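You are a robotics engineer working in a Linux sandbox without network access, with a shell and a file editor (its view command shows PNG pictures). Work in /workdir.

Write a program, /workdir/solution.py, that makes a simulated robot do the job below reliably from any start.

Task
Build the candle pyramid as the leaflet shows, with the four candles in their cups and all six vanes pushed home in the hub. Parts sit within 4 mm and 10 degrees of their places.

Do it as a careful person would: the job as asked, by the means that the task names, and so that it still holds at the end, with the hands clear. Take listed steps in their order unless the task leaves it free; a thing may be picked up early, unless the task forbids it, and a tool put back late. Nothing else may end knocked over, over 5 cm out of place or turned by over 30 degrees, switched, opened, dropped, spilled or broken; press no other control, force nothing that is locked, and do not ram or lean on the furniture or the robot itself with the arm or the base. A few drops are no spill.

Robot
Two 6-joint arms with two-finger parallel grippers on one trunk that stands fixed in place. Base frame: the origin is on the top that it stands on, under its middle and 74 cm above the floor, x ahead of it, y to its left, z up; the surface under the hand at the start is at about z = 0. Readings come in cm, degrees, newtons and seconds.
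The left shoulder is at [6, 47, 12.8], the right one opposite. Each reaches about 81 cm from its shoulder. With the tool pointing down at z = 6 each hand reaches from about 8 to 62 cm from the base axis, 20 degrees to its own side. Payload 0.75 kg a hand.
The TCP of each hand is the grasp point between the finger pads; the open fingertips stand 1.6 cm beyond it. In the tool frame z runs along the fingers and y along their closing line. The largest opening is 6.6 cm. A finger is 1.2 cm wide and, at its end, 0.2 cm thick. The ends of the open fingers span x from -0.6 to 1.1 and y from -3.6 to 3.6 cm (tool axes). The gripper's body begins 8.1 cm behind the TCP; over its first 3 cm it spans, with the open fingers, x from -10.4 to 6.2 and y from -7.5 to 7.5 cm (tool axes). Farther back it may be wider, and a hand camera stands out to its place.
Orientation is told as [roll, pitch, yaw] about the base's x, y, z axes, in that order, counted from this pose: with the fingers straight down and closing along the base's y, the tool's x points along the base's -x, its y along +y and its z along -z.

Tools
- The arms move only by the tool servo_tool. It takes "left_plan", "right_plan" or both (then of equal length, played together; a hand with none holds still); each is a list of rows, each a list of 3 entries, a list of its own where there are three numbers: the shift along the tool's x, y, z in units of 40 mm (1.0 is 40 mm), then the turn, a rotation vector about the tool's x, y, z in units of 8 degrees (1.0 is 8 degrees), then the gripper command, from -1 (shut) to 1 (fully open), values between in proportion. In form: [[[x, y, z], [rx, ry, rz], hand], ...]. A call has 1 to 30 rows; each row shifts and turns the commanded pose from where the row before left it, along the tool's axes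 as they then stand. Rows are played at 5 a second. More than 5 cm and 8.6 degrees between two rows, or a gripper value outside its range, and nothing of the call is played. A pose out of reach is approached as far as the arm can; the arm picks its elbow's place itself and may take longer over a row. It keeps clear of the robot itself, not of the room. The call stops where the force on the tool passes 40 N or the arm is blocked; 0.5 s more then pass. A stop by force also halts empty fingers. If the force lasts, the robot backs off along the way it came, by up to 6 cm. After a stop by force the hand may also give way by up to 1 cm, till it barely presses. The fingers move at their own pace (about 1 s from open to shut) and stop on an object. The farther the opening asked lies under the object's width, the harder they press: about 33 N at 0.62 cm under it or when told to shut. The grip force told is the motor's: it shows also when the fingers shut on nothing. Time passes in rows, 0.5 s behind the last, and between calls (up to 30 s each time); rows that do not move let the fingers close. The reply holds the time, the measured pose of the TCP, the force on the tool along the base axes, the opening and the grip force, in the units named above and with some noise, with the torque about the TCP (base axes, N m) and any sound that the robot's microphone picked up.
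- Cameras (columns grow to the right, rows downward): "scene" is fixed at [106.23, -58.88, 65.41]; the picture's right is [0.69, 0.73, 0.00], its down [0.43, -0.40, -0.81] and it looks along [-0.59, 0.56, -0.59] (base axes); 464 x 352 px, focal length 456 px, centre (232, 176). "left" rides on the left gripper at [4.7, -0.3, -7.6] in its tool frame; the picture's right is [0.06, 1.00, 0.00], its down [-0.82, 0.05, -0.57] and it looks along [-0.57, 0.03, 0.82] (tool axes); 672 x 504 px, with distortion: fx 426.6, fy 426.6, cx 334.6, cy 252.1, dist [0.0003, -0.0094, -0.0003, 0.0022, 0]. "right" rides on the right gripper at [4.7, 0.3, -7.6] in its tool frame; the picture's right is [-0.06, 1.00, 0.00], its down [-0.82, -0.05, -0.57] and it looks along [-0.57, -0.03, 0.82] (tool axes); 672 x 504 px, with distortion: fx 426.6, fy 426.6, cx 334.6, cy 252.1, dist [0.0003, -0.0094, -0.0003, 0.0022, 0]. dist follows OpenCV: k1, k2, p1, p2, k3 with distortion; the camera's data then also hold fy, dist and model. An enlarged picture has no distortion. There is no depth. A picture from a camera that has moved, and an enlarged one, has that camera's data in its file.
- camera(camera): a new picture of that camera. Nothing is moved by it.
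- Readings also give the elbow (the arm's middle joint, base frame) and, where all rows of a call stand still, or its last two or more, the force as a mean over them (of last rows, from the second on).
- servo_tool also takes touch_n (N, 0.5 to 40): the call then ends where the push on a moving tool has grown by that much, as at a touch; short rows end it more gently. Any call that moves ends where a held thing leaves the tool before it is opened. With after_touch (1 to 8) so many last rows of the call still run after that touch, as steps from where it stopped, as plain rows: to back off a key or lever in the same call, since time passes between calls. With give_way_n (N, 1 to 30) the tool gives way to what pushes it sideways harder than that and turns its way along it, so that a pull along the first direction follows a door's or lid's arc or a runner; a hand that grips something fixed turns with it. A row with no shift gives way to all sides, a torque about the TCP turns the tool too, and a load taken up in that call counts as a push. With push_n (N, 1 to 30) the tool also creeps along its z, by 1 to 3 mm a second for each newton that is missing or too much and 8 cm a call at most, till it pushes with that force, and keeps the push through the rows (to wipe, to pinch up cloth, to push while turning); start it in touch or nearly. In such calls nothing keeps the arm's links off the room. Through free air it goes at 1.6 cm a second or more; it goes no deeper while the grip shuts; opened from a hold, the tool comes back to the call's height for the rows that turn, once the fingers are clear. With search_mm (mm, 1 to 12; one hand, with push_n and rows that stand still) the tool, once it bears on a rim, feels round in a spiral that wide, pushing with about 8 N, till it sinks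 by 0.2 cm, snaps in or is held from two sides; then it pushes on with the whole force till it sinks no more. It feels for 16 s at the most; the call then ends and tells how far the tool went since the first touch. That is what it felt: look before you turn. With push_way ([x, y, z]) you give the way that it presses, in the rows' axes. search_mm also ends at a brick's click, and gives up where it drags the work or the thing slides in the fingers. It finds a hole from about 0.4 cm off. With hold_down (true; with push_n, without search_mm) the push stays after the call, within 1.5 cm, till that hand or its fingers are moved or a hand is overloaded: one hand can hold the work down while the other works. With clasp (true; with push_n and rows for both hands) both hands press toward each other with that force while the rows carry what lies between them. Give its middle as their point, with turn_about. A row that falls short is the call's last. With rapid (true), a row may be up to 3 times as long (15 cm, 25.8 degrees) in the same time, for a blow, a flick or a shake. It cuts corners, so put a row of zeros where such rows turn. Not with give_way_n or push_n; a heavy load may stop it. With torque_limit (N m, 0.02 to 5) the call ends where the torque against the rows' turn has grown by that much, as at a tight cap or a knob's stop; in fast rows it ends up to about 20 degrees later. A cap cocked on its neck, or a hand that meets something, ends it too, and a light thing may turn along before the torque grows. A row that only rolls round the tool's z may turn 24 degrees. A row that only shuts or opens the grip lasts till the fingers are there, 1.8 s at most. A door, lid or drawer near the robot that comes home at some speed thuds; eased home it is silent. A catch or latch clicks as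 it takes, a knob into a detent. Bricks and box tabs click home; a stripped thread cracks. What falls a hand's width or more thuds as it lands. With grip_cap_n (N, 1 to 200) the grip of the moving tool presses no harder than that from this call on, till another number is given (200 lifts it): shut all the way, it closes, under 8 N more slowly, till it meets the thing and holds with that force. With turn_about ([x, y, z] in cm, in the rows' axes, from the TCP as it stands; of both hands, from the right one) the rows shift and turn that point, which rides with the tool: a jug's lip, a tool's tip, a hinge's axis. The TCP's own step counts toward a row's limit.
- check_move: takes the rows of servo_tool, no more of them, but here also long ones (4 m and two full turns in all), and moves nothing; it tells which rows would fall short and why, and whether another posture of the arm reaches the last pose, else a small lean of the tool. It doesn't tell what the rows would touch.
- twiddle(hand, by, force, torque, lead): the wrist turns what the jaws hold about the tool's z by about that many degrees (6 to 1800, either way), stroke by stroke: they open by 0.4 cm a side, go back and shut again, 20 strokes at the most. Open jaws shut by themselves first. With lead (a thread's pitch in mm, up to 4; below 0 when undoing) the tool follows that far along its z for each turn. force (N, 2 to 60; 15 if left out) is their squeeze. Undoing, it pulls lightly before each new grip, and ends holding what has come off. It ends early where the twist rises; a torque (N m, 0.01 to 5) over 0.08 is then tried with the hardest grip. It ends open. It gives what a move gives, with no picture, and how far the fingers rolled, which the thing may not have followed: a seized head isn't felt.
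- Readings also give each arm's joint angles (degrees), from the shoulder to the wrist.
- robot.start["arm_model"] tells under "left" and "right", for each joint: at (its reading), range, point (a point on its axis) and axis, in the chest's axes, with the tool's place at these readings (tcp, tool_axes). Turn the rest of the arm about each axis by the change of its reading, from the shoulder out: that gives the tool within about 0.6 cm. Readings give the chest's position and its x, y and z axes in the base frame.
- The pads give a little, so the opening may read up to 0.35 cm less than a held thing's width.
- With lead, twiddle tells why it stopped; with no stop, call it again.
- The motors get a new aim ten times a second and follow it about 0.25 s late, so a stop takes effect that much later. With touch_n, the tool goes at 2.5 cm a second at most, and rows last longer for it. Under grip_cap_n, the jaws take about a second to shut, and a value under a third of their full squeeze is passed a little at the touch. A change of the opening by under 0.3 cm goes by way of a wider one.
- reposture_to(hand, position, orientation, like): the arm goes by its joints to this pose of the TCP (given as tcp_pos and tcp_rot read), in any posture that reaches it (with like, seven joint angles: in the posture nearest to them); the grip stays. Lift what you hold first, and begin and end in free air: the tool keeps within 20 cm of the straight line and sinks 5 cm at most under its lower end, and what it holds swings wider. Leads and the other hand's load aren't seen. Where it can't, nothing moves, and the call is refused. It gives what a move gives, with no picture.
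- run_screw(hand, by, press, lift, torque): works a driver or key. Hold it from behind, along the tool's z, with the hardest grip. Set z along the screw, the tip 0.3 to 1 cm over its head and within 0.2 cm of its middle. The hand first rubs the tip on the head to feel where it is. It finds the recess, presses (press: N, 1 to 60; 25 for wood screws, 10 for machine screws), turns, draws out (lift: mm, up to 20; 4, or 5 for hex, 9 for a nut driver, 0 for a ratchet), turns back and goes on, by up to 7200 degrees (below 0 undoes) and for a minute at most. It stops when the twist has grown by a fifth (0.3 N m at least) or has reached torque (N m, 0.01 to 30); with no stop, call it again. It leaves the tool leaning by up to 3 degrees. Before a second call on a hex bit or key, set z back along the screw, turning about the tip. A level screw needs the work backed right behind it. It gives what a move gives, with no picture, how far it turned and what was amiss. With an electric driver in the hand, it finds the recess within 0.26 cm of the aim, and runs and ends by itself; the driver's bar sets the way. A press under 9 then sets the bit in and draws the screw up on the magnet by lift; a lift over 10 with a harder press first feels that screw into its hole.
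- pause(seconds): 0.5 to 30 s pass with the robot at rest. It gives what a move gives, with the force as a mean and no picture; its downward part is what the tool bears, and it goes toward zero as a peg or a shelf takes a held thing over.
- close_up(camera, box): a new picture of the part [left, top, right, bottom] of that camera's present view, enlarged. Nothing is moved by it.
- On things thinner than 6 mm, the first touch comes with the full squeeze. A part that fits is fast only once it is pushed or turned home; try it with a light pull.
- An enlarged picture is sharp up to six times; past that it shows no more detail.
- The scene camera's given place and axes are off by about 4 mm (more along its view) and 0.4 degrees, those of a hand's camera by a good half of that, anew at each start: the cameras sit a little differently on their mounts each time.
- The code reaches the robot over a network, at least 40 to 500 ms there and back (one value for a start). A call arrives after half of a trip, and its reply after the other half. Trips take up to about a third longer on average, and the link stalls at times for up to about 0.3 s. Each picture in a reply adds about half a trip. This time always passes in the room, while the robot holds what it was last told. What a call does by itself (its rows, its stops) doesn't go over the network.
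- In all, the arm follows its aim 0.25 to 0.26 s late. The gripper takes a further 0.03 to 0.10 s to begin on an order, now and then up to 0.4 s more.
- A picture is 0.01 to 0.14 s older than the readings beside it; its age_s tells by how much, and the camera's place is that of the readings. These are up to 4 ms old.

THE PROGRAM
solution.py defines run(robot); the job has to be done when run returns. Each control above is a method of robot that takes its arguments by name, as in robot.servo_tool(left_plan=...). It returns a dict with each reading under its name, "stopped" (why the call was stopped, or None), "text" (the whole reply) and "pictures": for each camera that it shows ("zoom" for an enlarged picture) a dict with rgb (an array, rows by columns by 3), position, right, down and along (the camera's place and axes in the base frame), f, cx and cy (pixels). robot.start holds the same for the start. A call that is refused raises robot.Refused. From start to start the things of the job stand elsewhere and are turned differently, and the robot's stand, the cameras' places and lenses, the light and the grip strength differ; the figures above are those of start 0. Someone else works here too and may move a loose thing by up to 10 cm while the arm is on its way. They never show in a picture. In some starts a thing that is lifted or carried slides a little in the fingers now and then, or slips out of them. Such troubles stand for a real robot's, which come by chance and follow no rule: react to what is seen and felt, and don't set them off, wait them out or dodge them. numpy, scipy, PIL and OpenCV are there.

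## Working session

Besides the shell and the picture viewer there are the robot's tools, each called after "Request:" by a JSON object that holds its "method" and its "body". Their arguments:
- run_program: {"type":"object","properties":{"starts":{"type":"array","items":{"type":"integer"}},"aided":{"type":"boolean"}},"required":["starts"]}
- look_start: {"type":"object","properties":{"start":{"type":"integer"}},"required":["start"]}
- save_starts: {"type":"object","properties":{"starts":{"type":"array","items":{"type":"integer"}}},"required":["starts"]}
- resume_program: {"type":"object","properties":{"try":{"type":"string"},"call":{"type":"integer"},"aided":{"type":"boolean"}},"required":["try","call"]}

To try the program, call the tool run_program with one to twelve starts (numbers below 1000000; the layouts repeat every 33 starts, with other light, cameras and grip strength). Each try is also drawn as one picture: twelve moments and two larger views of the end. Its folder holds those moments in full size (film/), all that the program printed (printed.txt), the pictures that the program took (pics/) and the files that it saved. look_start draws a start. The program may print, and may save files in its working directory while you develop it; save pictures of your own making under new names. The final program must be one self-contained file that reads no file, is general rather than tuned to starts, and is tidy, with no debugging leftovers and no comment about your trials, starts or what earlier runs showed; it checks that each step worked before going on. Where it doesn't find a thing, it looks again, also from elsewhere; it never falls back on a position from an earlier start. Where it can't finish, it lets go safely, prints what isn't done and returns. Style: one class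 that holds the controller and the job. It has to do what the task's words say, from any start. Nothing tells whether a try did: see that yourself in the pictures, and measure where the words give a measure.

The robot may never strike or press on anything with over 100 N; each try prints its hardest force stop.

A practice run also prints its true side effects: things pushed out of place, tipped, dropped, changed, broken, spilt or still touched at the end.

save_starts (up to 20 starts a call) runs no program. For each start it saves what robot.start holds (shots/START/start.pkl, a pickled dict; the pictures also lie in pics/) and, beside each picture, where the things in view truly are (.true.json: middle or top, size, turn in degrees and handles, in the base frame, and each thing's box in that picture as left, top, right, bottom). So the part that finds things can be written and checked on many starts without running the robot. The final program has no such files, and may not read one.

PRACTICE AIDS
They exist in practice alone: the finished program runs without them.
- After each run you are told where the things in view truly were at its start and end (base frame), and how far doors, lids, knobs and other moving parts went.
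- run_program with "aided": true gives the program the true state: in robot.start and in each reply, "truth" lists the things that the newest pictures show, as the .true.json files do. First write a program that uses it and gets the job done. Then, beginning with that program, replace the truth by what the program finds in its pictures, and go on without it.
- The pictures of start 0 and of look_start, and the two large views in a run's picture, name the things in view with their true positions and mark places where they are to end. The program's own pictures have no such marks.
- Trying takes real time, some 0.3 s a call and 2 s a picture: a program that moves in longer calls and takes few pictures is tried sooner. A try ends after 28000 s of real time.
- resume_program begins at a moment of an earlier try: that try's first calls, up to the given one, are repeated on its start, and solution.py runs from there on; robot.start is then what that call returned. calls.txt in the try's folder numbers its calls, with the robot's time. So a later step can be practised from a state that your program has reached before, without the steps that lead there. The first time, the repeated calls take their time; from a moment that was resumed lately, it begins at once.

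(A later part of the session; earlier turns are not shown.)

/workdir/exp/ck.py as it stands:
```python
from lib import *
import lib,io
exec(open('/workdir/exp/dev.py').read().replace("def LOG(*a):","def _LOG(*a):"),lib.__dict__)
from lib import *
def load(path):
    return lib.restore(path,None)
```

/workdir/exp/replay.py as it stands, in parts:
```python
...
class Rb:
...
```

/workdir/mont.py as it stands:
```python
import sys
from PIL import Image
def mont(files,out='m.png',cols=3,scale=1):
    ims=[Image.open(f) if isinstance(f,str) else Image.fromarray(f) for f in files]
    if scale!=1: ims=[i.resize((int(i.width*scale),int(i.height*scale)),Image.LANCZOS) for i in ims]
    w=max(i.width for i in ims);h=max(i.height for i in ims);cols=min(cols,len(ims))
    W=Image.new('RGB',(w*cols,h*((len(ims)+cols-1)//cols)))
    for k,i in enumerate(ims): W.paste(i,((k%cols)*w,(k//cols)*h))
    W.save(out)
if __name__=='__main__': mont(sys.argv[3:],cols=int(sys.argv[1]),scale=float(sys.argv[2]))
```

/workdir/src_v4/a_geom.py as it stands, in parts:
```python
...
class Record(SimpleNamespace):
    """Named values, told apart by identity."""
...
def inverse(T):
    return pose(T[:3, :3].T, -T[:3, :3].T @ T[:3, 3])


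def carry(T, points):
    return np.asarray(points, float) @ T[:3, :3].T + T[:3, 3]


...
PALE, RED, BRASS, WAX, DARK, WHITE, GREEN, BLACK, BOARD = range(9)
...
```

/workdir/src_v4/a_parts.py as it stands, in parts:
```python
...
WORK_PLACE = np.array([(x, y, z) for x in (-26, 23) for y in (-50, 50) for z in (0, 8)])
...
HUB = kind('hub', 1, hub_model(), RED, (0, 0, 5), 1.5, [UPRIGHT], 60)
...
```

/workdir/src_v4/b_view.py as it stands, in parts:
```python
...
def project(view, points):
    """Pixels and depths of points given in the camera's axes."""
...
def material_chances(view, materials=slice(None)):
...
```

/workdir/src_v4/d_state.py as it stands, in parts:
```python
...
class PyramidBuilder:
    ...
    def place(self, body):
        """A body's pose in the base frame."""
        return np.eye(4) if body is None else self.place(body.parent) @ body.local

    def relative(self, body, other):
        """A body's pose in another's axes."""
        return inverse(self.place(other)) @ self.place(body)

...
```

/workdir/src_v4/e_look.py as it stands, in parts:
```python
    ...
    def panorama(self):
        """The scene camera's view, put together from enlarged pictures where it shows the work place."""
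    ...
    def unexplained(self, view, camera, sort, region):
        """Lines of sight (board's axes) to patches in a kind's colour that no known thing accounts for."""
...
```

View /workdir/m.png

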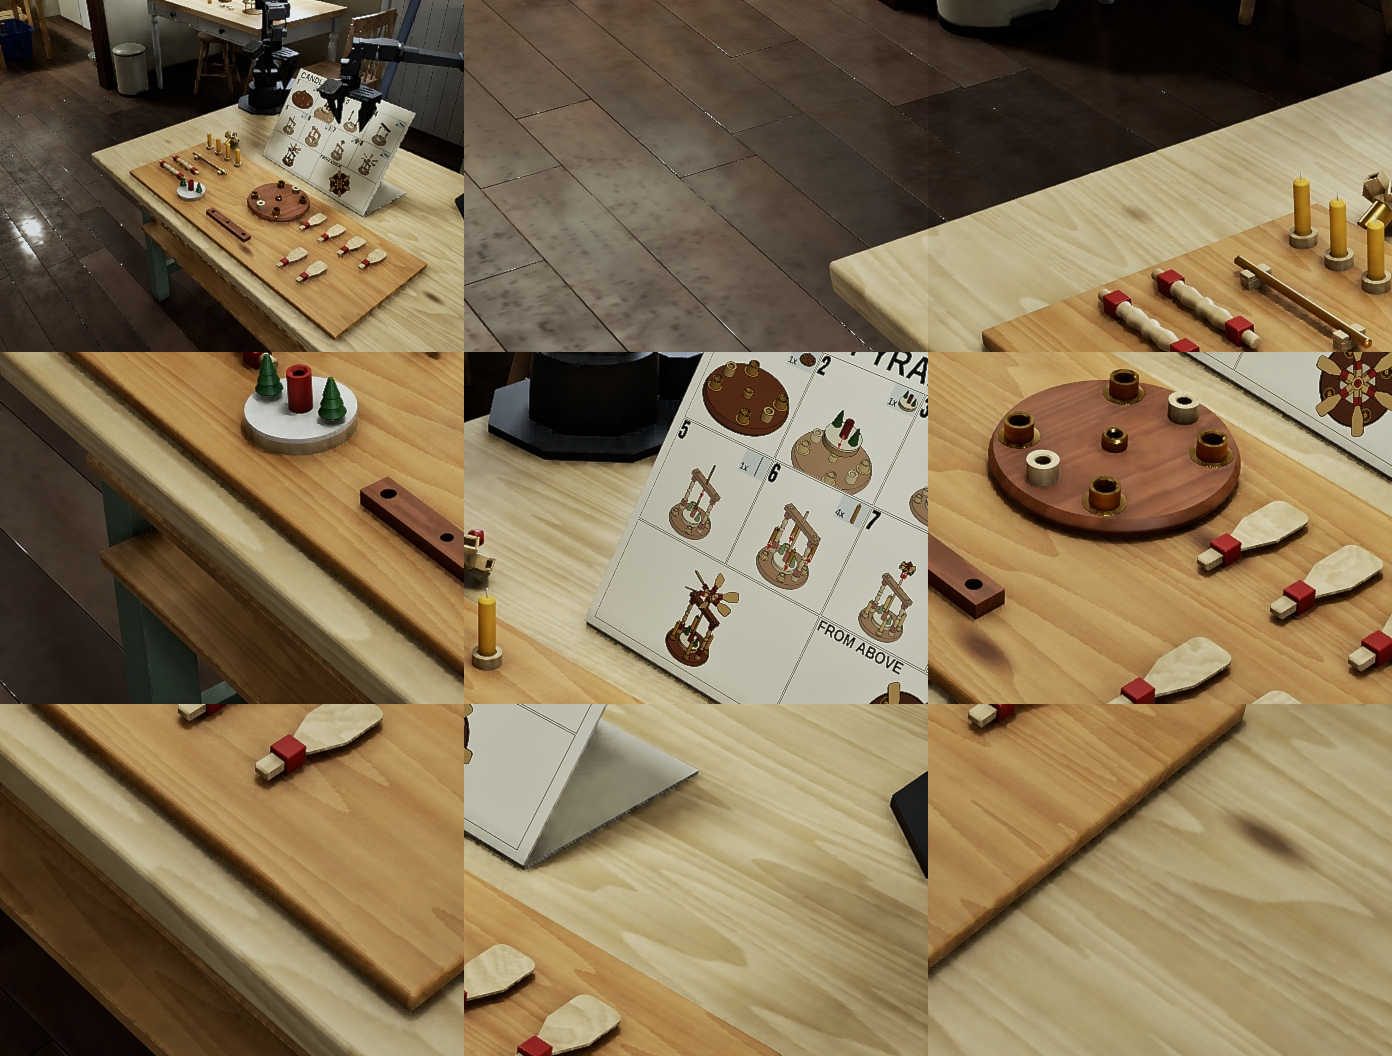

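```bash
cd /workdir; cat src/b_view.py; grep -n "HUB = " -B3 -A6 src/a_parts.py; grep -n "def kind" -A16 src/a_parts.py; grep -n "def hub" -A22 src/a_parts.py
```

```text
# ---------------------------------------------------------------- pictures

def project(view, points):
    """Pixels and depths of points given in the camera's axes."""
    depth = np.maximum(points[..., 2], .5)
    x, y = points[..., 0] / depth, points[..., 1] / depth
    if view.dist is not None:
        k1, k2, p1, p2, k3 = view.dist
        r2 = np.minimum(x * x + y * y, 1.5)
        radial = 1 + r2 * (k1 + r2 * (k2 + r2 * k3))
        x, y = (x * radial + 2 * p1 * x * y + p2 * (r2 + 2 * x * x), y * radial + p1 * (r2 + 2 * y * y) + 2 * p2 * x * y)
    return np.stack([view.cx + view.f * x, view.cy + view.fy * y], -1)


def picture_pose(picture):
    u, _, vt = np.linalg.svd(np.array([picture['right'], picture['down'], picture['along']], float).T)
    return pose(u @ vt, picture['position'])


def make_view(picture):
    """A picture with its lens, brightened if it is underexposed."""
    rgb = np.ascontiguousarray(picture['rgb'][..., :3])
    gain = float(np.clip(185 / (np.percentile(rgb[::4, ::4].max(2), 96) + 1), 1, 8))
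    rgb = cv2.convertScaleAbs(rgb, alpha=gain)
    return Record(rgb=rgb, size=np.array(rgb.shape[1::-1]), f=picture['f'], fy=picture.get('fy', picture['f']),
                  cx=picture['cx'] - .5, cy=picture['cy'] - .5, dist=picture.get('dist'), cast=(0., 0.))


def sight_lines(view, pixels):
    return unit(np.c_[(pixels - (view.cx, view.cy)) / (view.f, view.fy), np.ones(len(pixels))])


def inside(view, pixels, margin=0.):
    return ((pixels >= margin) & (pixels <= view.size - 1 - margin)).all(-1)


def gather_slices(placed, everything=False):
    """The convex slices of (model, pose) pairs in a camera's axes, but for those that the camera is in."""
    planes = [m.planes @ T[:3, :3].T for m, T in placed]
    levels = np.concatenate([m.levels + p @ T[:3, 3] for (m, T), p in zip(placed, planes)])
    keep = (levels < 0).any(1) | everything
    return Record(planes=np.concatenate(planes)[keep], levels=levels[keep],
                  centres=np.concatenate([carry(T, m.centres) for m, T in placed])[keep],
                  radii=np.concatenate([m.radii for m, _ in placed])[keep])


def hidden(points, slices):
    """Which points a camera at the origin cannot see for the slices."""
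    reach = norm(points, axis=1)
    rays = points / reach[:, None]
    along = rays @ slices.centres.T
    near = ((slices.centres ** 2).sum(1) - along ** 2 < slices.radii ** 2) & (along - slices.radii < reach[:, None])
    ray, piece = np.nonzero(near)
    rate = (slices.planes[piece] @ rays[ray, :, None])[..., 0]
    meet = (slices.levels[piece] - .012) / np.where(np.abs(rate) < 1e-9, 1e-9, rate)
    enter = np.where(rate < 0, meet, 0).max(1, initial=0)
    leave = np.minimum(np.where(rate >= 0, meet, np.inf).min(1, initial=np.inf), reach[ray] - .03)
    out = np.zeros(len(points), bool)
    out[ray[enter < leave]] = True
    return out


def edge_points(view, model, T, slices, most=220, spacing=3.):
    """Evenly spread points on the visible edges of a model whose pose in the camera's axes is T."""
    eye = inverse(T)[:3, 3]
    edges = model.edges
    sight = unit(eye - edges[:, 0])
    facing = (edges[:, 2:] * sight[:, None]).sum(2)
    outline = (facing[:, 0] > 0) != (facing[:, 1] > 0)
    index = np.nonzero(outline | (model.sharp & (facing.min(1) > .12)))[0]
    ends = carry(T, edges[index, :2])
    pixels = project(view, ends)
    seen = (ends[..., 2].min(1) > 1) & (pixels.max(1) > 0).all(1) & (pixels.min(1) < view.size).all(1)
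    length = np.minimum(norm(pixels[:, 1] - pixels[:, 0], axis=1), view.size[0]) * seen
    total = np.cumsum(length)
    count = int(min(most, total[-1] / spacing)) if len(total) else 0
    if count < 1:
        return None
    marks = (np.arange(count) + .5) / count * total[-1]
    k = np.searchsorted(total, marks)
    part = ((total[k] - marks) / length[k])[:, None]
    points = ends[k, 0] * part + ends[k, 1] * (1 - part)
    keep = inside(view, project(view, points), 2)
    possible = keep.sum()
    if slices is not None:
        keep[keep] = ~hidden(points[keep], slices)
    if not keep.any():
        return None
    k, points = k[keep], points[keep]
    way = unit(pixels[k, 1] - pixels[k, 0])
    normals = np.stack([way[:, 1], -way[:, 0]], 1)
    edge = index[k]
    outward = project(view, points + .02 * (edges[edge, 2] + edges[edge, 3]) @ T[:3, :3].T) - project(view, points)
    normals *= np.where((outward * normals).sum(1) < 0, -1, 1)[:, None]
    return Record(local=carry(inverse(T), points), normals=normals, step=total[-1] / count,
                  share=len(k) / max(possible, 1))


def pixel_rates(view, points):
    """How pixels move with a small shift and turn of their points, all in the camera's axes: n x 2 x 6."""
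    x, y, z = points.T
    zero, x, y = np.zeros_like(z), x / z, y / z
    return view.f * np.stack([np.stack([1 / z, zero, -x / z, -x * y, 1 + x * x, -y], 1),
                              np.stack([zero, 1 / z, -y / z, -1 - y * y, x * y, x], 1)], 1)


def edge_profiles(view, pixels, normals, reach):
    """Colour contrast across each edge point, at every half pixel up to reach on both sides."""
    offsets = np.arange(-2 * reach - 2, 2 * reach + 3) / 2
    along = np.stack([-normals[:, 1], normals[:, 0]], 1)
    spots = (pixels[:, None, None] + offsets[None, None, :, None] * normals[:, None, None]
             + np.array([-1.2, 0, 1.2])[None, :, None, None] * along[:, None, None]).astype(np.float32)
    colours = cv2.remap(view.tone, spots.reshape(-1, len(offsets), 2), None, cv2.INTER_LINEAR,
                        borderMode=cv2.BORDER_REPLICATE).reshape(len(pixels), 3, len(offsets), 3).mean(1)
    return offsets[1:-1], norm(colours[:, 2:] - colours[:, :-2], axis=2)


def edge_peaks(offsets, contrast):
    """Places and strengths of the contrast's peaks; strength 0 where there is none."""
    before, here, after = contrast[:, :-2], contrast[:, 1:-1], contrast[:, 2:]
    peak = (here > before) & (here >= after)
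    places = offsets[1:-1] + .25 * (after - before) / np.where(peak, 2 * here - before - after, np.inf)
    return places, here * peak


def tone_of(rgb):
    """The picture in channels in which a change of hue counts for more than a shadow."""
    root = np.sqrt(cv2.GaussianBlur(rgb, (0, 0), .6).astype(np.float32) + 8)
    return cv2.transform(root, np.array([[.33, .33, .33], [1, -1, 0], [.4, .4, -.8]], np.float32))


def tints(rgb):
    """How much redder than green, and how much greener than blue, as logarithms."""
    logs = np.log(rgb.astype(np.float32) + 6)
    return logs[..., 0] - logs[..., 1], logs[..., 1] - logs[..., 2]


# For each material the soft limits of its hue, its saturation (the board's is 0.55) and its brightness.
ANY = -999, -998, 998, 999
COLOURS = {PALE: ((-25, 0, 32, 42), (.03, .1, .4, .62), (30, 70, 998, 999)),
           RED: ((54, 68, 105, 125), (.25, .5, 998, 999), (12, 30, 998, 999)),
           BRASS: ((-10, 5, 30, 42), (.62, .9, 998, 999), ANY),
           WAX: ((-8, 3, 26, 34), (.75, 1.05, 998, 999), (30, 60, 998, 999)),
           DARK: ((33, 41, 64, 115), (.12, .27, .95, 1.25), (20, 45, 998, 999)),
           WHITE: (ANY, (-2, -1, .13, .26), (80, 140, 998, 999)),
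           GREEN: ((-110, -80, -22, -8), (.2, .45, 998, 999), (10, 25, 998, 999)),
           BLACK: (ANY, ANY, (-2, -1, 55, 95)),
           BOARD: ((12, 21, 32, 40), (.33, .48, .8, 1.05), (30, 70, 998, 999))}
COLOUR_TABLES = [np.array([np.interp(steps, COLOURS[m][k], (0, 1, 1, 0)) for m in sorted(COLOURS)], np.float32).T
                 for k, steps in enumerate((np.arange(-180, 181), np.arange(361) / 100, np.arange(256)))]
BOARD_TINTS = np.array([.25, .5])
TELLING = np.array([.35, 1, .5, 1, 1, .7, 1, 1, 1])


def material_chances(view, materials=slice(None)):
    rgb = cv2.GaussianBlur(view.rgb, (0, 0), .7)
    red, yellow = tints(rgb)
    red, yellow = red - view.cast[0], yellow - view.cast[1]
    steps = np.degrees(np.arctan2(red, yellow)) + 180, np.minimum(np.hypot(red, yellow) * 100, 360), rgb.max(2)
    hue, saturation, brightness = (t[:, materials][s.astype(np.int32)] for t, s in zip(COLOUR_TABLES, steps))
    return hue * saturation * brightness


def window(view, pixels, margin, scale=1.):
    """The part of a view round these pixels, made ready for fitting; None if next to nothing is left."""
    low = np.clip(pixels.min(0) - margin, 0, view.size).astype(int)
    high = np.clip(pixels.max(0) + margin, 0, view.size).astype(int)
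    size = ((high - low) * scale).astype(int)
    if size.min() < 20:
        return None
    rgb = cv2.resize(view.rgb[low[1]:high[1], low[0]:high[0]], tuple(size), interpolation=cv2.INTER_AREA)
    kx, ky = size / (high - low)
    return Record(rgb=rgb, size=size, f=view.f * kx, fy=view.fy * ky, cx=(view.cx + .5 - low[0]) * kx - .5,
                  cy=(view.cy + .5 - low[1]) * ky - .5, dist=view.dist, cast=view.cast, tone=tone_of(rgb), maps={})


def enlarged(view, zoom):
    return Record(rgb=cv2.resize(view.rgb, None, fx=zoom, fy=zoom), size=view.size * zoom, f=view.f * zoom,
                  fy=view.fy * zoom, cx=(view.cx + .5) * zoom - .5, cy=(view.cy + .5) * zoom - .5, dist=None,
                  cast=view.cast)


def paste(view, tile):
    """Copies a sharper view of the same camera into a view, at that view's exposure."""
    k = view.f / tile.f
    move = np.array([[k, 0, view.cx - k * tile.cx], [0, k, view.cy - k * tile.cy]])
    rgb = cv2.warpAffine(tile.rgb, move, tuple(view.size), borderMode=cv2.BORDER_REPLICATE)
    corners = np.array([move @ (-.5, -.5, 1), move @ (*(tile.size - .5), 1)])
    (left, top), (right, bottom) = np.maximum(np.round(corners + .5), 0).astype(int)
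    old, new = view.rgb[top:bottom, left:right], rgb[top:bottom, left:right]
    light = [cv2.blur(part.astype(np.float32) + 10, (61, 61)) for part in (old, new)]
    old[:] = np.clip(new * light[0] / light[1], 0, 255)
187-YOKE = kind('yoke', 1, yoke_model(), DARK, (0, 0, .6), 2.4, [turn(EX, a) for a in (0, 30, -30, 90)], 180)
188-SHAFT = kind('shaft', 1, shaft_model(), BRASS, (0, 0, SHAFT_LENGTH / 2), 1.2, [LYING], 180)
189-CANDLE = kind('candle', 4, candle_model(), WAX, (0, 0, 3.4), 2.2, [UPRIGHT], 1)
190:HUB = kind('hub', 1, hub_model(), RED, (0, 0, 5), 1.5, [UPRIGHT], 60)
191-VANE = kind('vane', 6, vane_model(), RED, (.8, 0, 0), 1.6, [UPRIGHT], 360)
192-KINDS = FOOT, TURNTABLE, POST, YOKE, SHAFT, CANDLE, HUB, VANE
193-
194-# Where the board holds parts ready, in its axes.
195-STORES = {'post': [shift(x, -24.75, BOARD_TOP + .8) @ spin(EX, 90) for x in (1.85, 6.85)],
196-          'shaft': [shift(-4.15, -18.6, 2.6) @ spin(EX, 90)],
176:def kind(name, count, model, material, mark, mark_size, rests, period):
177-    """A kind of part: how to spot it (a mark of some material), how it usually lies, and what turn about the
178-    vertical brings it onto itself then."""
179-    return Record(name=name, count=count, model=model, material=material, mark=np.array(mark, float),
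180-                  mark_size=mark_size, rests=rests, period=period)
181-
182-
183-UPRIGHT, LYING = np.eye(3), turn(EY, 90)
184-FOOT = kind('foot', 1, foot_model(), DARK, (0, 0, 1.6), 13, [UPRIGHT], 180)
185-TURNTABLE = kind('turntable', 1, turntable_model(), RED, (0, 0, 3.2), 1.9, [UPRIGHT], 180)
186-POST = kind('post', 2, post_model(), RED, (0, 0, 2.2), 1.8, [LYING], 360)
187-YOKE = kind('yoke', 1, yoke_model(), DARK, (0, 0, .6), 2.4, [turn(EX, a) for a in (0, 30, -30, 90)], 180)
188-SHAFT = kind('shaft', 1, shaft_model(), BRASS, (0, 0, SHAFT_LENGTH / 2), 1.2, [LYING], 180)
189-CANDLE = kind('candle', 4, candle_model(), WAX, (0, 0, 3.4), 2.2, [UPRIGHT], 1)
190-HUB = kind('hub', 1, hub_model(), RED, (0, 0, 5), 1.5, [UPRIGHT], 60)
191-VANE = kind('vane', 6, vane_model(), RED, (.8, 0, 0), 1.6, [UPRIGHT], 360)
192-KINDS = FOOT, TURNTABLE, POST, YOKE, SHAFT, CANDLE, HUB, VANE
71:def hub_model():
72-    solids = [lathe([(1.04, 0), (1.04, 2.5)], BRASS), lathe([(1.4, 2.5), (1.4, 3.7), (.75, 4)], PALE),
73-              lathe([(.78, 4), (.52, 4.35), (.8, 5.22), (.17, 6)], RED, creases=False)]
74-    for socket in SOCKETS:
75-        mouth = loft([rectangle(-.43 - k, .43 + k, -.63 - k, .63 + k, z) for k, z in ((.05, 0), (0, 0), (0, -.1))],
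76-                     UNSEEN, socket @ spin(EY, 90), caps=(False, False))
77-        mouth.edges, mouth.sharp = mouth.edges[:4], np.ones(4, bool)
78-        solids += [block((-1.7, 0), (-.78, .78), (-.58, .58), PALE, socket), mouth]
79-    return shape(solids)
80-
81-
82-def vane_model():
83-    side = [(1.6, -.6), (4, -1.5), (7, -1.5), (7.48, -1.3), (7.68, -.82)]
84-    outline = side + [(x, -y) for x, y in side[::-1]]
85-    blade = loft([[(x, y, z) for x, y in outline] for z in (-.1, .1)], PALE)
86-    blade.boxes = [block((x, 7.68), (-y, y), (-.1, .1), PALE).boxes[0] for x, y in ((1.6, .8), (2.3, 1.1), (3, 1.5))]
87-    tenon, collar = block((-TENON, 0), (-.5, .5), (-.3, .3), PALE), block((0, 1.6), (-.7, .7), (-.7, .7), RED, bevel=.085)
88-    return shape([tenon, collar, blade])
89-
90-
91-def board_model():
92-    """The board with its candle holders and the shaft's cradles; the origin is on the table under its middle."""
93-    solids = [block((-16.5, 16.5), (-41, 41), (0, BOARD_TOP), BOARD)]
```

```bash
cd /workdir; cat src/c_fit.py; ls runs/035_start134/pics | grep png | awk -F_ '$1>=480 && $1<=535' | tr '\n' ' '
```

```text
# ---------------------------------------------------------------- fitting models to a picture

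FINEST = 26.  # pixels for each cm; sharper pictures are shrunk to this
JITTER = np.array([(x, y) for x in np.linspace(-5, 5, 5) for y in np.linspace(-5, 5, 5)])[:, None]


def clue_maps(view, level):
    """Edge direction and material maps of the picture shrunk by 2 ** level, as rows of one table."""
    if level not in view.maps:
        if level == 0:
            gx, gy = (cv2.Sobel(view.tone, cv2.CV_32F, a, 1 - a, scale=.25) for a in (1, 0))
            total = np.ones((1, 3), np.float32)
            xx, yy, xy = (cv2.transform(a * b, total) for a, b in ((gx, gx), (gy, gy), (gx, gy)))
            scale = 1 / (xx + yy + .25)
            sharp = np.dstack([(xx - yy) * scale, 2 * xy * scale, material_chances(view)])
        else:
            clue_maps(view, level - 1)
            finer = view.maps[level - 1][0]
            sharp = finer[:-1:2] + finer[1::2]
            sharp = (sharp[:, :-1:2] + sharp[:, 1::2]) / 4
            sharp[..., :2] *= 1.35
        view.maps[level] = sharp, cv2.GaussianBlur(sharp, (5, 5), .9)
    return view.maps[level][1]


def look_up(view, level, pixels, channels):
    table = clue_maps(view, level)
    height, width, depth = table.shape
    cells = ((pixels + .5) * .5 ** level).astype(np.int32)
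    within = (pixels[..., 0] >= 0) & (pixels[..., 1] >= 0) & (cells[..., 0] < width) & (cells[..., 1] < height)
    index = (cells[..., 1] * width + cells[..., 0]) * depth * within
    return [table.ravel()[index + c] * within for c in channels]


def skin_dots(view, model, T, slices, most=90):
    """Visible dots on a model's skin, in the camera's axes, with their materials."""
    points = carry(T, model.dots)
    keep = ((model.dot_normals @ T[:3, :3].T * unit(points)).sum(1) < -.3) & (points[:, 2] > 1)
    keep &= inside(view, project(view, points))
    keep[keep] = ~hidden(points[keep], slices)
    index = np.nonzero(keep)[0]
    index = index[np.linspace(0, len(index) - 1, min(most, len(index))).astype(int)]
    return points[index], model.dot_material[index]


def clue_score(view, level, edge_pixels, normals, dot_pixels, materials):
    """How well outlines and colours agree with the picture; leading axes count the guesses."""
    score = 0.
    if normals.shape[-2]:
        a, b = look_up(view, level, edge_pixels, (0, 1))
        score = (a * (normals[..., 0] ** 2 - normals[..., 1] ** 2) + b * 2 * normals[..., 0] * normals[..., 1]).mean(-1)
    if len(materials):
        weight = TELLING[materials]
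        score = score + look_up(view, level, dot_pixels, (2 + materials,))[0] @ weight / weight.sum()
    return score


def clues(view, model, T, slices, edge_count, dot_count):
    """Edge points with their normals and skin dots with their materials, in the camera's axes."""
    edges = edge_points(view, model, T, slices, edge_count, 2.)
    return edges and (carry(T, edges.local), edges.normals, *skin_dots(view, model, T, slices, dot_count))


def sweep(view, model, T, root, slices, random):
    """Searches widely for a model near T; root's columns span its likely errors, as twists in its own axes.

    Returns a few distinct answers, in units of these columns."""
    seen, width = clues(view, model, T, slices, 170, 80), root.shape[1]
    if seen is None:
        return []
    points, normals, dots, materials = seen
    pixels, rates = project(view, points), pixel_rates(view, points) @ twists(T) @ root
    dots, dot_rates = project(view, dots), pixel_rates(view, dots) @ twists(T) @ root
    _, sway, modes = np.linalg.svd(rates.reshape(-1, width) / np.sqrt(len(pixels)), full_matrices=False)
    modes, sway = modes[sway > .6][:8], sway[sway > .6][:8]
    if not len(sway) or sway[0] < 1.5:
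        return []
    start = np.concatenate([pixels, dots]).astype(np.float32)
    moves = (np.concatenate([rates, dot_rates]) @ modes.T).reshape(-1, len(sway)).T.astype(np.float32)
    normals = normals.astype(np.float32)

    def score(guesses, level):
        at = start + (guesses.astype(np.float32) @ moves).reshape(len(guesses), -1, 2)
        return (clue_score(view, level, at[:, :len(pixels)], normals, at[:, len(pixels):], materials)
                - .012 * (guesses ** 2).sum(1))

    size = np.sqrt(pixels.var(0).sum())
    top = int(np.clip(np.log2(min(sway[0] / 2.5, size / 4) + .1), 0, 4))
    count = int(np.clip(np.prod(np.maximum(1, 2.5 * sway / 2 ** top)) * 20, 200, 2500))
    guesses = random.normal(size=(count, len(sway))) * 1.35
    guesses[0] = 0
    families = None
    for level in range(top, -1, -1):
        step = np.minimum(2. ** level / sway, .6)
        if families is None:
            families = distinct(guesses[np.argsort(-score(guesses, level))[:200]], sway, 2.5 * 2 ** level, 10)
        for scale in (1.1, .6):
            tries = families[:, None] + random.normal(size=(len(families), 36, len(sway))) * step * scale
            tries[:, 0] = families
            values = score(tries.reshape(-1, len(sway)), level).reshape(len(families), -1)
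            best = np.take_along_axis(tries, np.argsort(-values, 1)[:, :4, None], 1)
            families = (best * np.array([.4, .3, .2, .1])[:, None]).sum(1)
        values = score(families, level)
        families = distinct(families[np.argsort(-values)][:(values > values.max() - .25).sum()], sway, 2.5, 7)
    return list(families[:3] @ modes)


def distinct(guesses, sway, apart, most):
    kept = [guesses[0]]
    for guess in guesses[1:]:
        if len(kept) < most and norm((np.array(kept) - guess) * sway, axis=1).min() > apart:
            kept.append(guess)
    return np.array(kept)


def edge_matches(view, model, T, slices, reach):
    """The picture's edges next to a model's: for each point its offsets, strengths and rate of change."""
    edges = edge_points(view, model, T, slices)
    if edges is None:
        return None
    points = carry(T, edges.local)
    edges.places, strength = edge_peaks(*edge_profiles(view, project(view, points), edges.normals, reach))
    edges.strength = np.maximum(strength - .15, 0) / (strength + .6)
    edges.rates = (edges.normals[:, None] @ pixel_rates(view, points))[:, 0]
    return edges


def pick_edges(edges, expected, slack):
    """For each point the offset of the likeliest edge near the expected one, and a weight for it."""
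    fit = edges.strength / (1 + ((edges.places - expected[:, None]) / slack) ** 2) ** 2
    best = fit.argmax(1)[:, None]
    return np.take_along_axis(edges.places, best, 1)[:, 0], np.take_along_axis(fit, best, 1)[:, 0]


def refine(view, model, T, root, start, slices):
    """Draws a model onto the nearest edges, from start (in units of root's columns) on, and rates the outcome."""
    z = start.copy()
    for reach, slack in ((5, 2.5), (3, 1.3), (2, .8)):
        U = T @ nudge(root @ z)
        edges = edge_matches(view, model, U, slices(U), reach)
        if edges is None:
            return None
        rates, step = edges.rates @ twists(U) @ root, np.zeros_like(z)
        for _ in range(3):
            offsets, support = pick_edges(edges, rates @ step, slack)
            weighted = rates.T * support * min(edges.step / 8, 1) * 9 / (1 + slack)
            step = np.linalg.solve(weighted @ rates + np.eye(len(z)), weighted @ offsets - z)
        z += step
    U = T @ nudge(root @ z)
    dots, materials = skin_dots(view, model, U, slices(U))
    colour = clue_score(view, 0, np.zeros((0, 2)), np.zeros((0, 2)), project(view, dots), materials)
    found = np.minimum(pick_edges(edges, rates @ step, 2.)[1] / .3, 1)
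    slight = .1 * len(found) * np.eye(len(z))
    possible = np.linalg.inv(np.linalg.cholesky(rates.T @ rates + slight))
    weakest = np.linalg.eigvalsh(possible @ ((rates.T * found) @ rates + found.mean() * slight) @ possible.T)[0]
    return Record(z=z, pose=U, certainty=weighted @ rates, share=edges.share,
                  length=len(found) * edges.step * U[2, 3] / view.f,
                  score=float(.45 * found.mean() + .3 * weakest + .25 * colour))


def fit(view, model, T, root, slices, random):
    """The best fit of a model that is expected at T in the camera's axes; None where it cannot be seen."""
    corners = carry(T, model.corners[::max(1, len(model.corners) // 60)])
    corners = corners[corners[:, 2] > 1]
    if not len(corners):
        return None
    sway = np.sqrt(((pixel_rates(view, corners) @ twists(T) @ root) ** 2).sum((1, 2)).mean())
    scale = min(1., FINEST * np.median(corners[:, 2]) / view.f)
    part = window(view, project(view, corners), 3 * sway + 16 / scale, scale)
    if part is None:
        return None
    starts = sweep(part, model, T, root, slices(T), random)
    if len(starts) < 2:
        starts.append(np.zeros(root.shape[1]))
    fits = [refine(part, model, T, root, z, slices) for z in starts]
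    best = max(filter(None, fits), key=lambda f: f.score - .004 * f.z @ f.z, default=None)
    if best:
        best.sway = sway * scale
    return best


def fit_noise(view, points, T):
    """What a fit to these points of a model cannot be better than, for blurred edges and a model that is not quite
    true; worst in depth."""
    middle, radius = points.mean(0), max(1.6 * np.sqrt(points.var(0).sum()), .8)
    sight = middle - inverse(T)[:3, 3]
    blur = .008 + .2 * max(norm(sight) / view.f, 1 / FINEST)
    across = np.eye(3) - np.outer(unit(sight), unit(sight))
    noise = spread(blur, np.degrees(1.5 * blur / radius))
    noise[:3, :3] += np.outer(sight, sight) * (1.5 * blur / radius) ** 2
    noise[3:, 3:] += across * (2 * blur * np.sqrt(norm(sight) / radius) / radius) ** 2
    axes = twists(shift(*middle))
    return axes @ noise @ axes.T


def colour_spots(view, material, size):
    """The middles of patches of a material that are about size pixels wide, the clearest first."""
    chance = cv2.GaussianBlur(material_chances(view, [material])[..., 0], (0, 0), max(size / 3.2, .8))
    reach = 2 * int(max(size * .6, 2)) + 1
    rows, columns = np.nonzero((chance == cv2.dilate(chance, np.ones((reach, reach), np.uint8))) & (chance > .28))
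    spots = np.c_[columns, rows][np.argsort(-chance[rows, columns])]
    return spots[np.sort(np.unique(spots // (reach // 2), axis=0, return_index=True)[1])].astype(float)


def rough_score(view, model, T):
    """How well a rough pose (camera's axes) agrees with the picture, and that pose moved onto it."""
    seen = clues(view, model, T, gather_slices([(model, T)]), 70, 50)
    if not seen or len(seen[0]) < 12:
        return 0., T
    points, normals, dots, materials = seen
    scores = clue_score(view, 1, project(view, points) + JITTER, normals, project(view, dots) + JITTER, materials)
    return scores.max() * min(1, len(points) / 30), shift(*JITTER[scores.argmax(), 0] * T[2, 3] / view.f) @ T
481_zoom.png 485_right.png 486_zoom.png 487_zoom.png 489_right.png 490_zoom.png 491_zoom.png 494_zoom.png 495_zoom.png 496_right.png 498_right.png 499_zoom.png 504_right.png 509_right.png 510_zoom.png 512_zoom.png 514_zoom.png 520_right.png 521_zoom.png 522_zoom.png 524_right.png 525_zoom.png 526_zoom.png 529_zoom.png 530_zoom.png 531_right.png 
```

```bash
cd /workdir/exp; cat > t40.py <<'E'
from replay import *
import time
D='/workdir/runs/035_start134'
b=load(D+'/ck_0039_0.pkl')
print([ (p.name,p.known) for p in b.parts if not p.known], b.place(b.board)[:3,3])
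b.robot=Rb(D,7)
v=b.panorama()
true=np.array([37.5,-29.3,2.4])
px=project(v,carry(inverse(b.place(b.scene)),true[None]))[0];print(px,v.cast)
x,y=px.astype(int)
crop=v.rgb[y-80:y+80,x-80:x+80]
ch=material_chances(Record(rgb=np.ascontiguousarray(crop),cast=v.cast),[RED])[...,0]
cv2.imwrite('/workdir/m.png',cv2.resize(np.hstack([crop[...,::-1],np.dstack([(ch*255).astype(np.uint8)]*3)]),None,fx=4,fy=4,interpolation=cv2.INTER_CUBIC))
rays=b.unexplained(v,b.scene,HUB,WORK_PLACE)
eye=b.relative(b.scene,b.board)[:3,3]
for r in rays: print(carry(b.place(b.board),eye+r*(2.5-eye[2])/r[2]))
E
python3 t40.py; grep -i "hub" ../runs/035_start134/log.txt | head -3 | cut -c1-600;  ls ../runs/035_start134/pics | grep png | awk -F_ '$1>=535 && $1<=625' | tr '\n' ' '
```

```text
[('hub', False)] [57.6   6.19 -0.01]
[485 873s] TROUBLE the hub is not to be found
[528 953s] TROUBLE the hub is not to be found
[578 1055s] TROUBLE the hub is not to be found
536_scene.png 537_zoom.png 538_zoom.png 539_zoom.png 540_zoom.png 541_zoom.png 542_zoom.png 543_zoom.png 544_zoom.png 545_zoom.png 546_scene.png 547_zoom.png 548_zoom.png 549_zoom.png 550_zoom.png 551_zoom.png 552_zoom.png 553_zoom.png 554_zoom.png 555_zoom.png 557_left.png 559_right.png 561_left.png 563_right.png 565_left.png 567_right.png 569_left.png 572_right.png 574_left.png 576_right.png 580_scene.png 581_zoom.png 582_zoom.png 583_zoom.png 584_zoom.png 585_zoom.png 586_zoom.png 587_zoom.png 588_zoom.png 589_zoom.png 590_zoom.png 592_zoom.png 594_zoom.png 597_scene.png 598_zoom.png 599_zoom.png 600_zoom.png 601_zoom.png 602_zoom.png 603_zoom.png 604_zoom.png 605_zoom.png 606_zoom.png 608_left.png 610_right.png 612_left.png 614_right.png 616_left.png 618_right.png 620_left.png 623_right.png 625_left.png Traceback (most recent call last):
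  File "/workdir/exp/t40.py", line 7, in <module>
    v=b.panorama()
  File "/workdir/exp/_all.py", line 1277, in panorama
    reply = self.robot.close_up(camera='scene', box=np.r_[corner, corner + tile].tolist())
  File "/workdir/exp/replay.py", line 12, in close_up
    n=s.names.pop(0);assert 'zoom' in n,n
                            ^^^^^^^^^^^
AssertionError: 016_left
```

View /workdir/m.png

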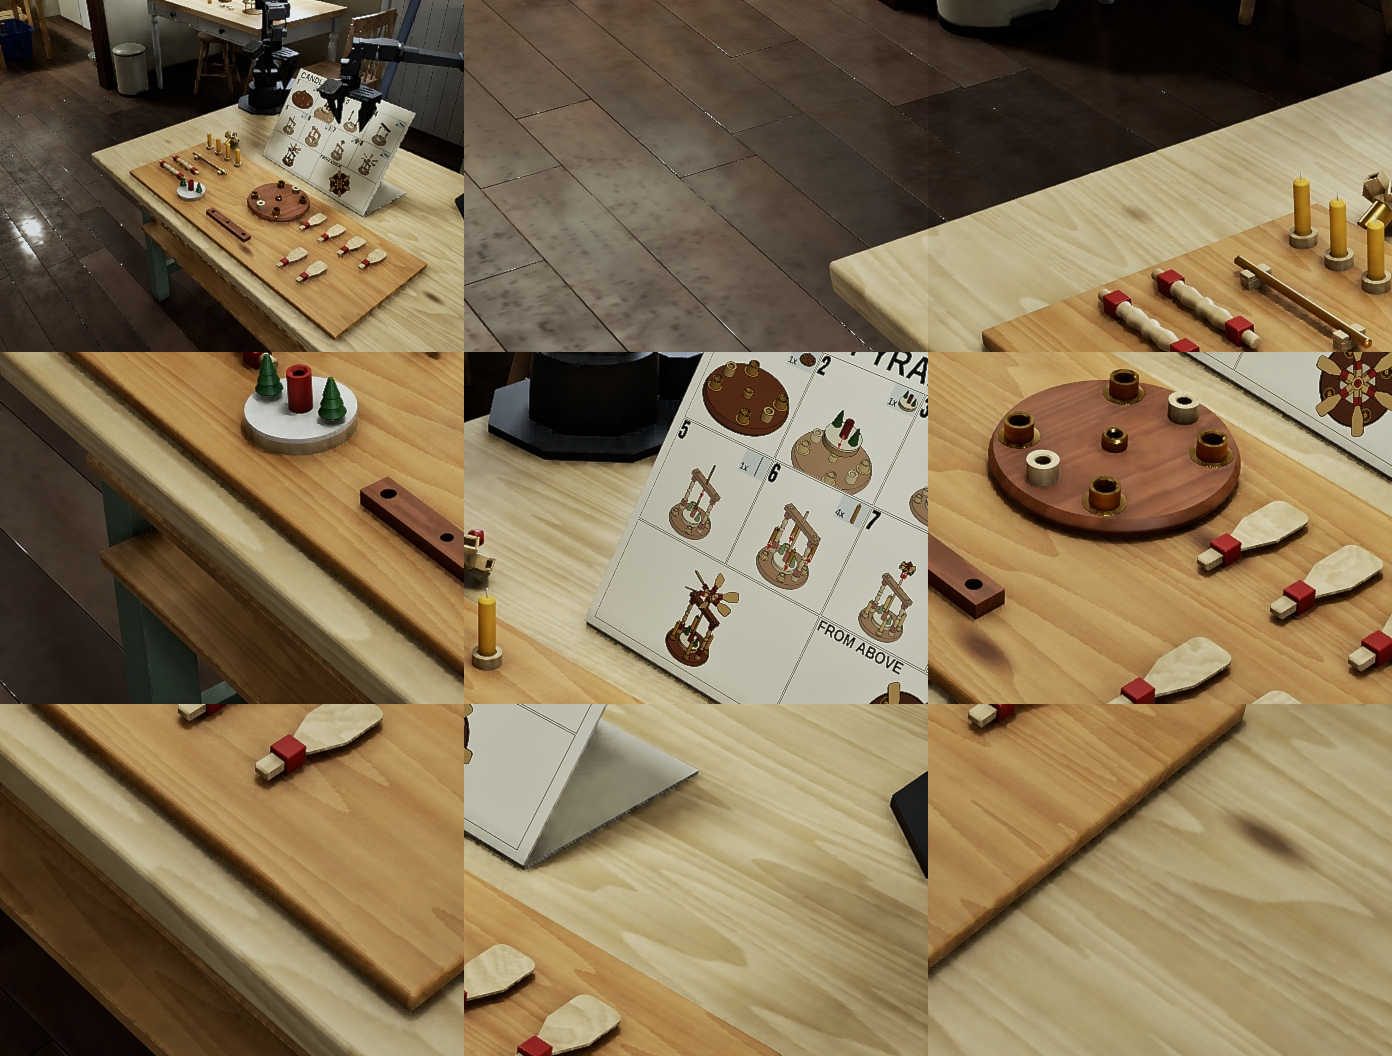

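```bash
cd /workdir/exp; sed -i 's/ck_0039_0/ck_0528_9/; s/Rb(D,7)/Rb(D,546)/' t40.py; python3 t40.py; cd ..; cp m.png m2.png; P=runs/035_start134/pics; python3 mont.py 3 .7 m2.png $P/559_right.png $P/563_right.png $P/567_right.png $P/572_right.png $P/576_right.png
```

```text
[('hub', False)] [57.64  6.18  0.  ]
[694.71 415.29] [-0.01 -0.02]
```

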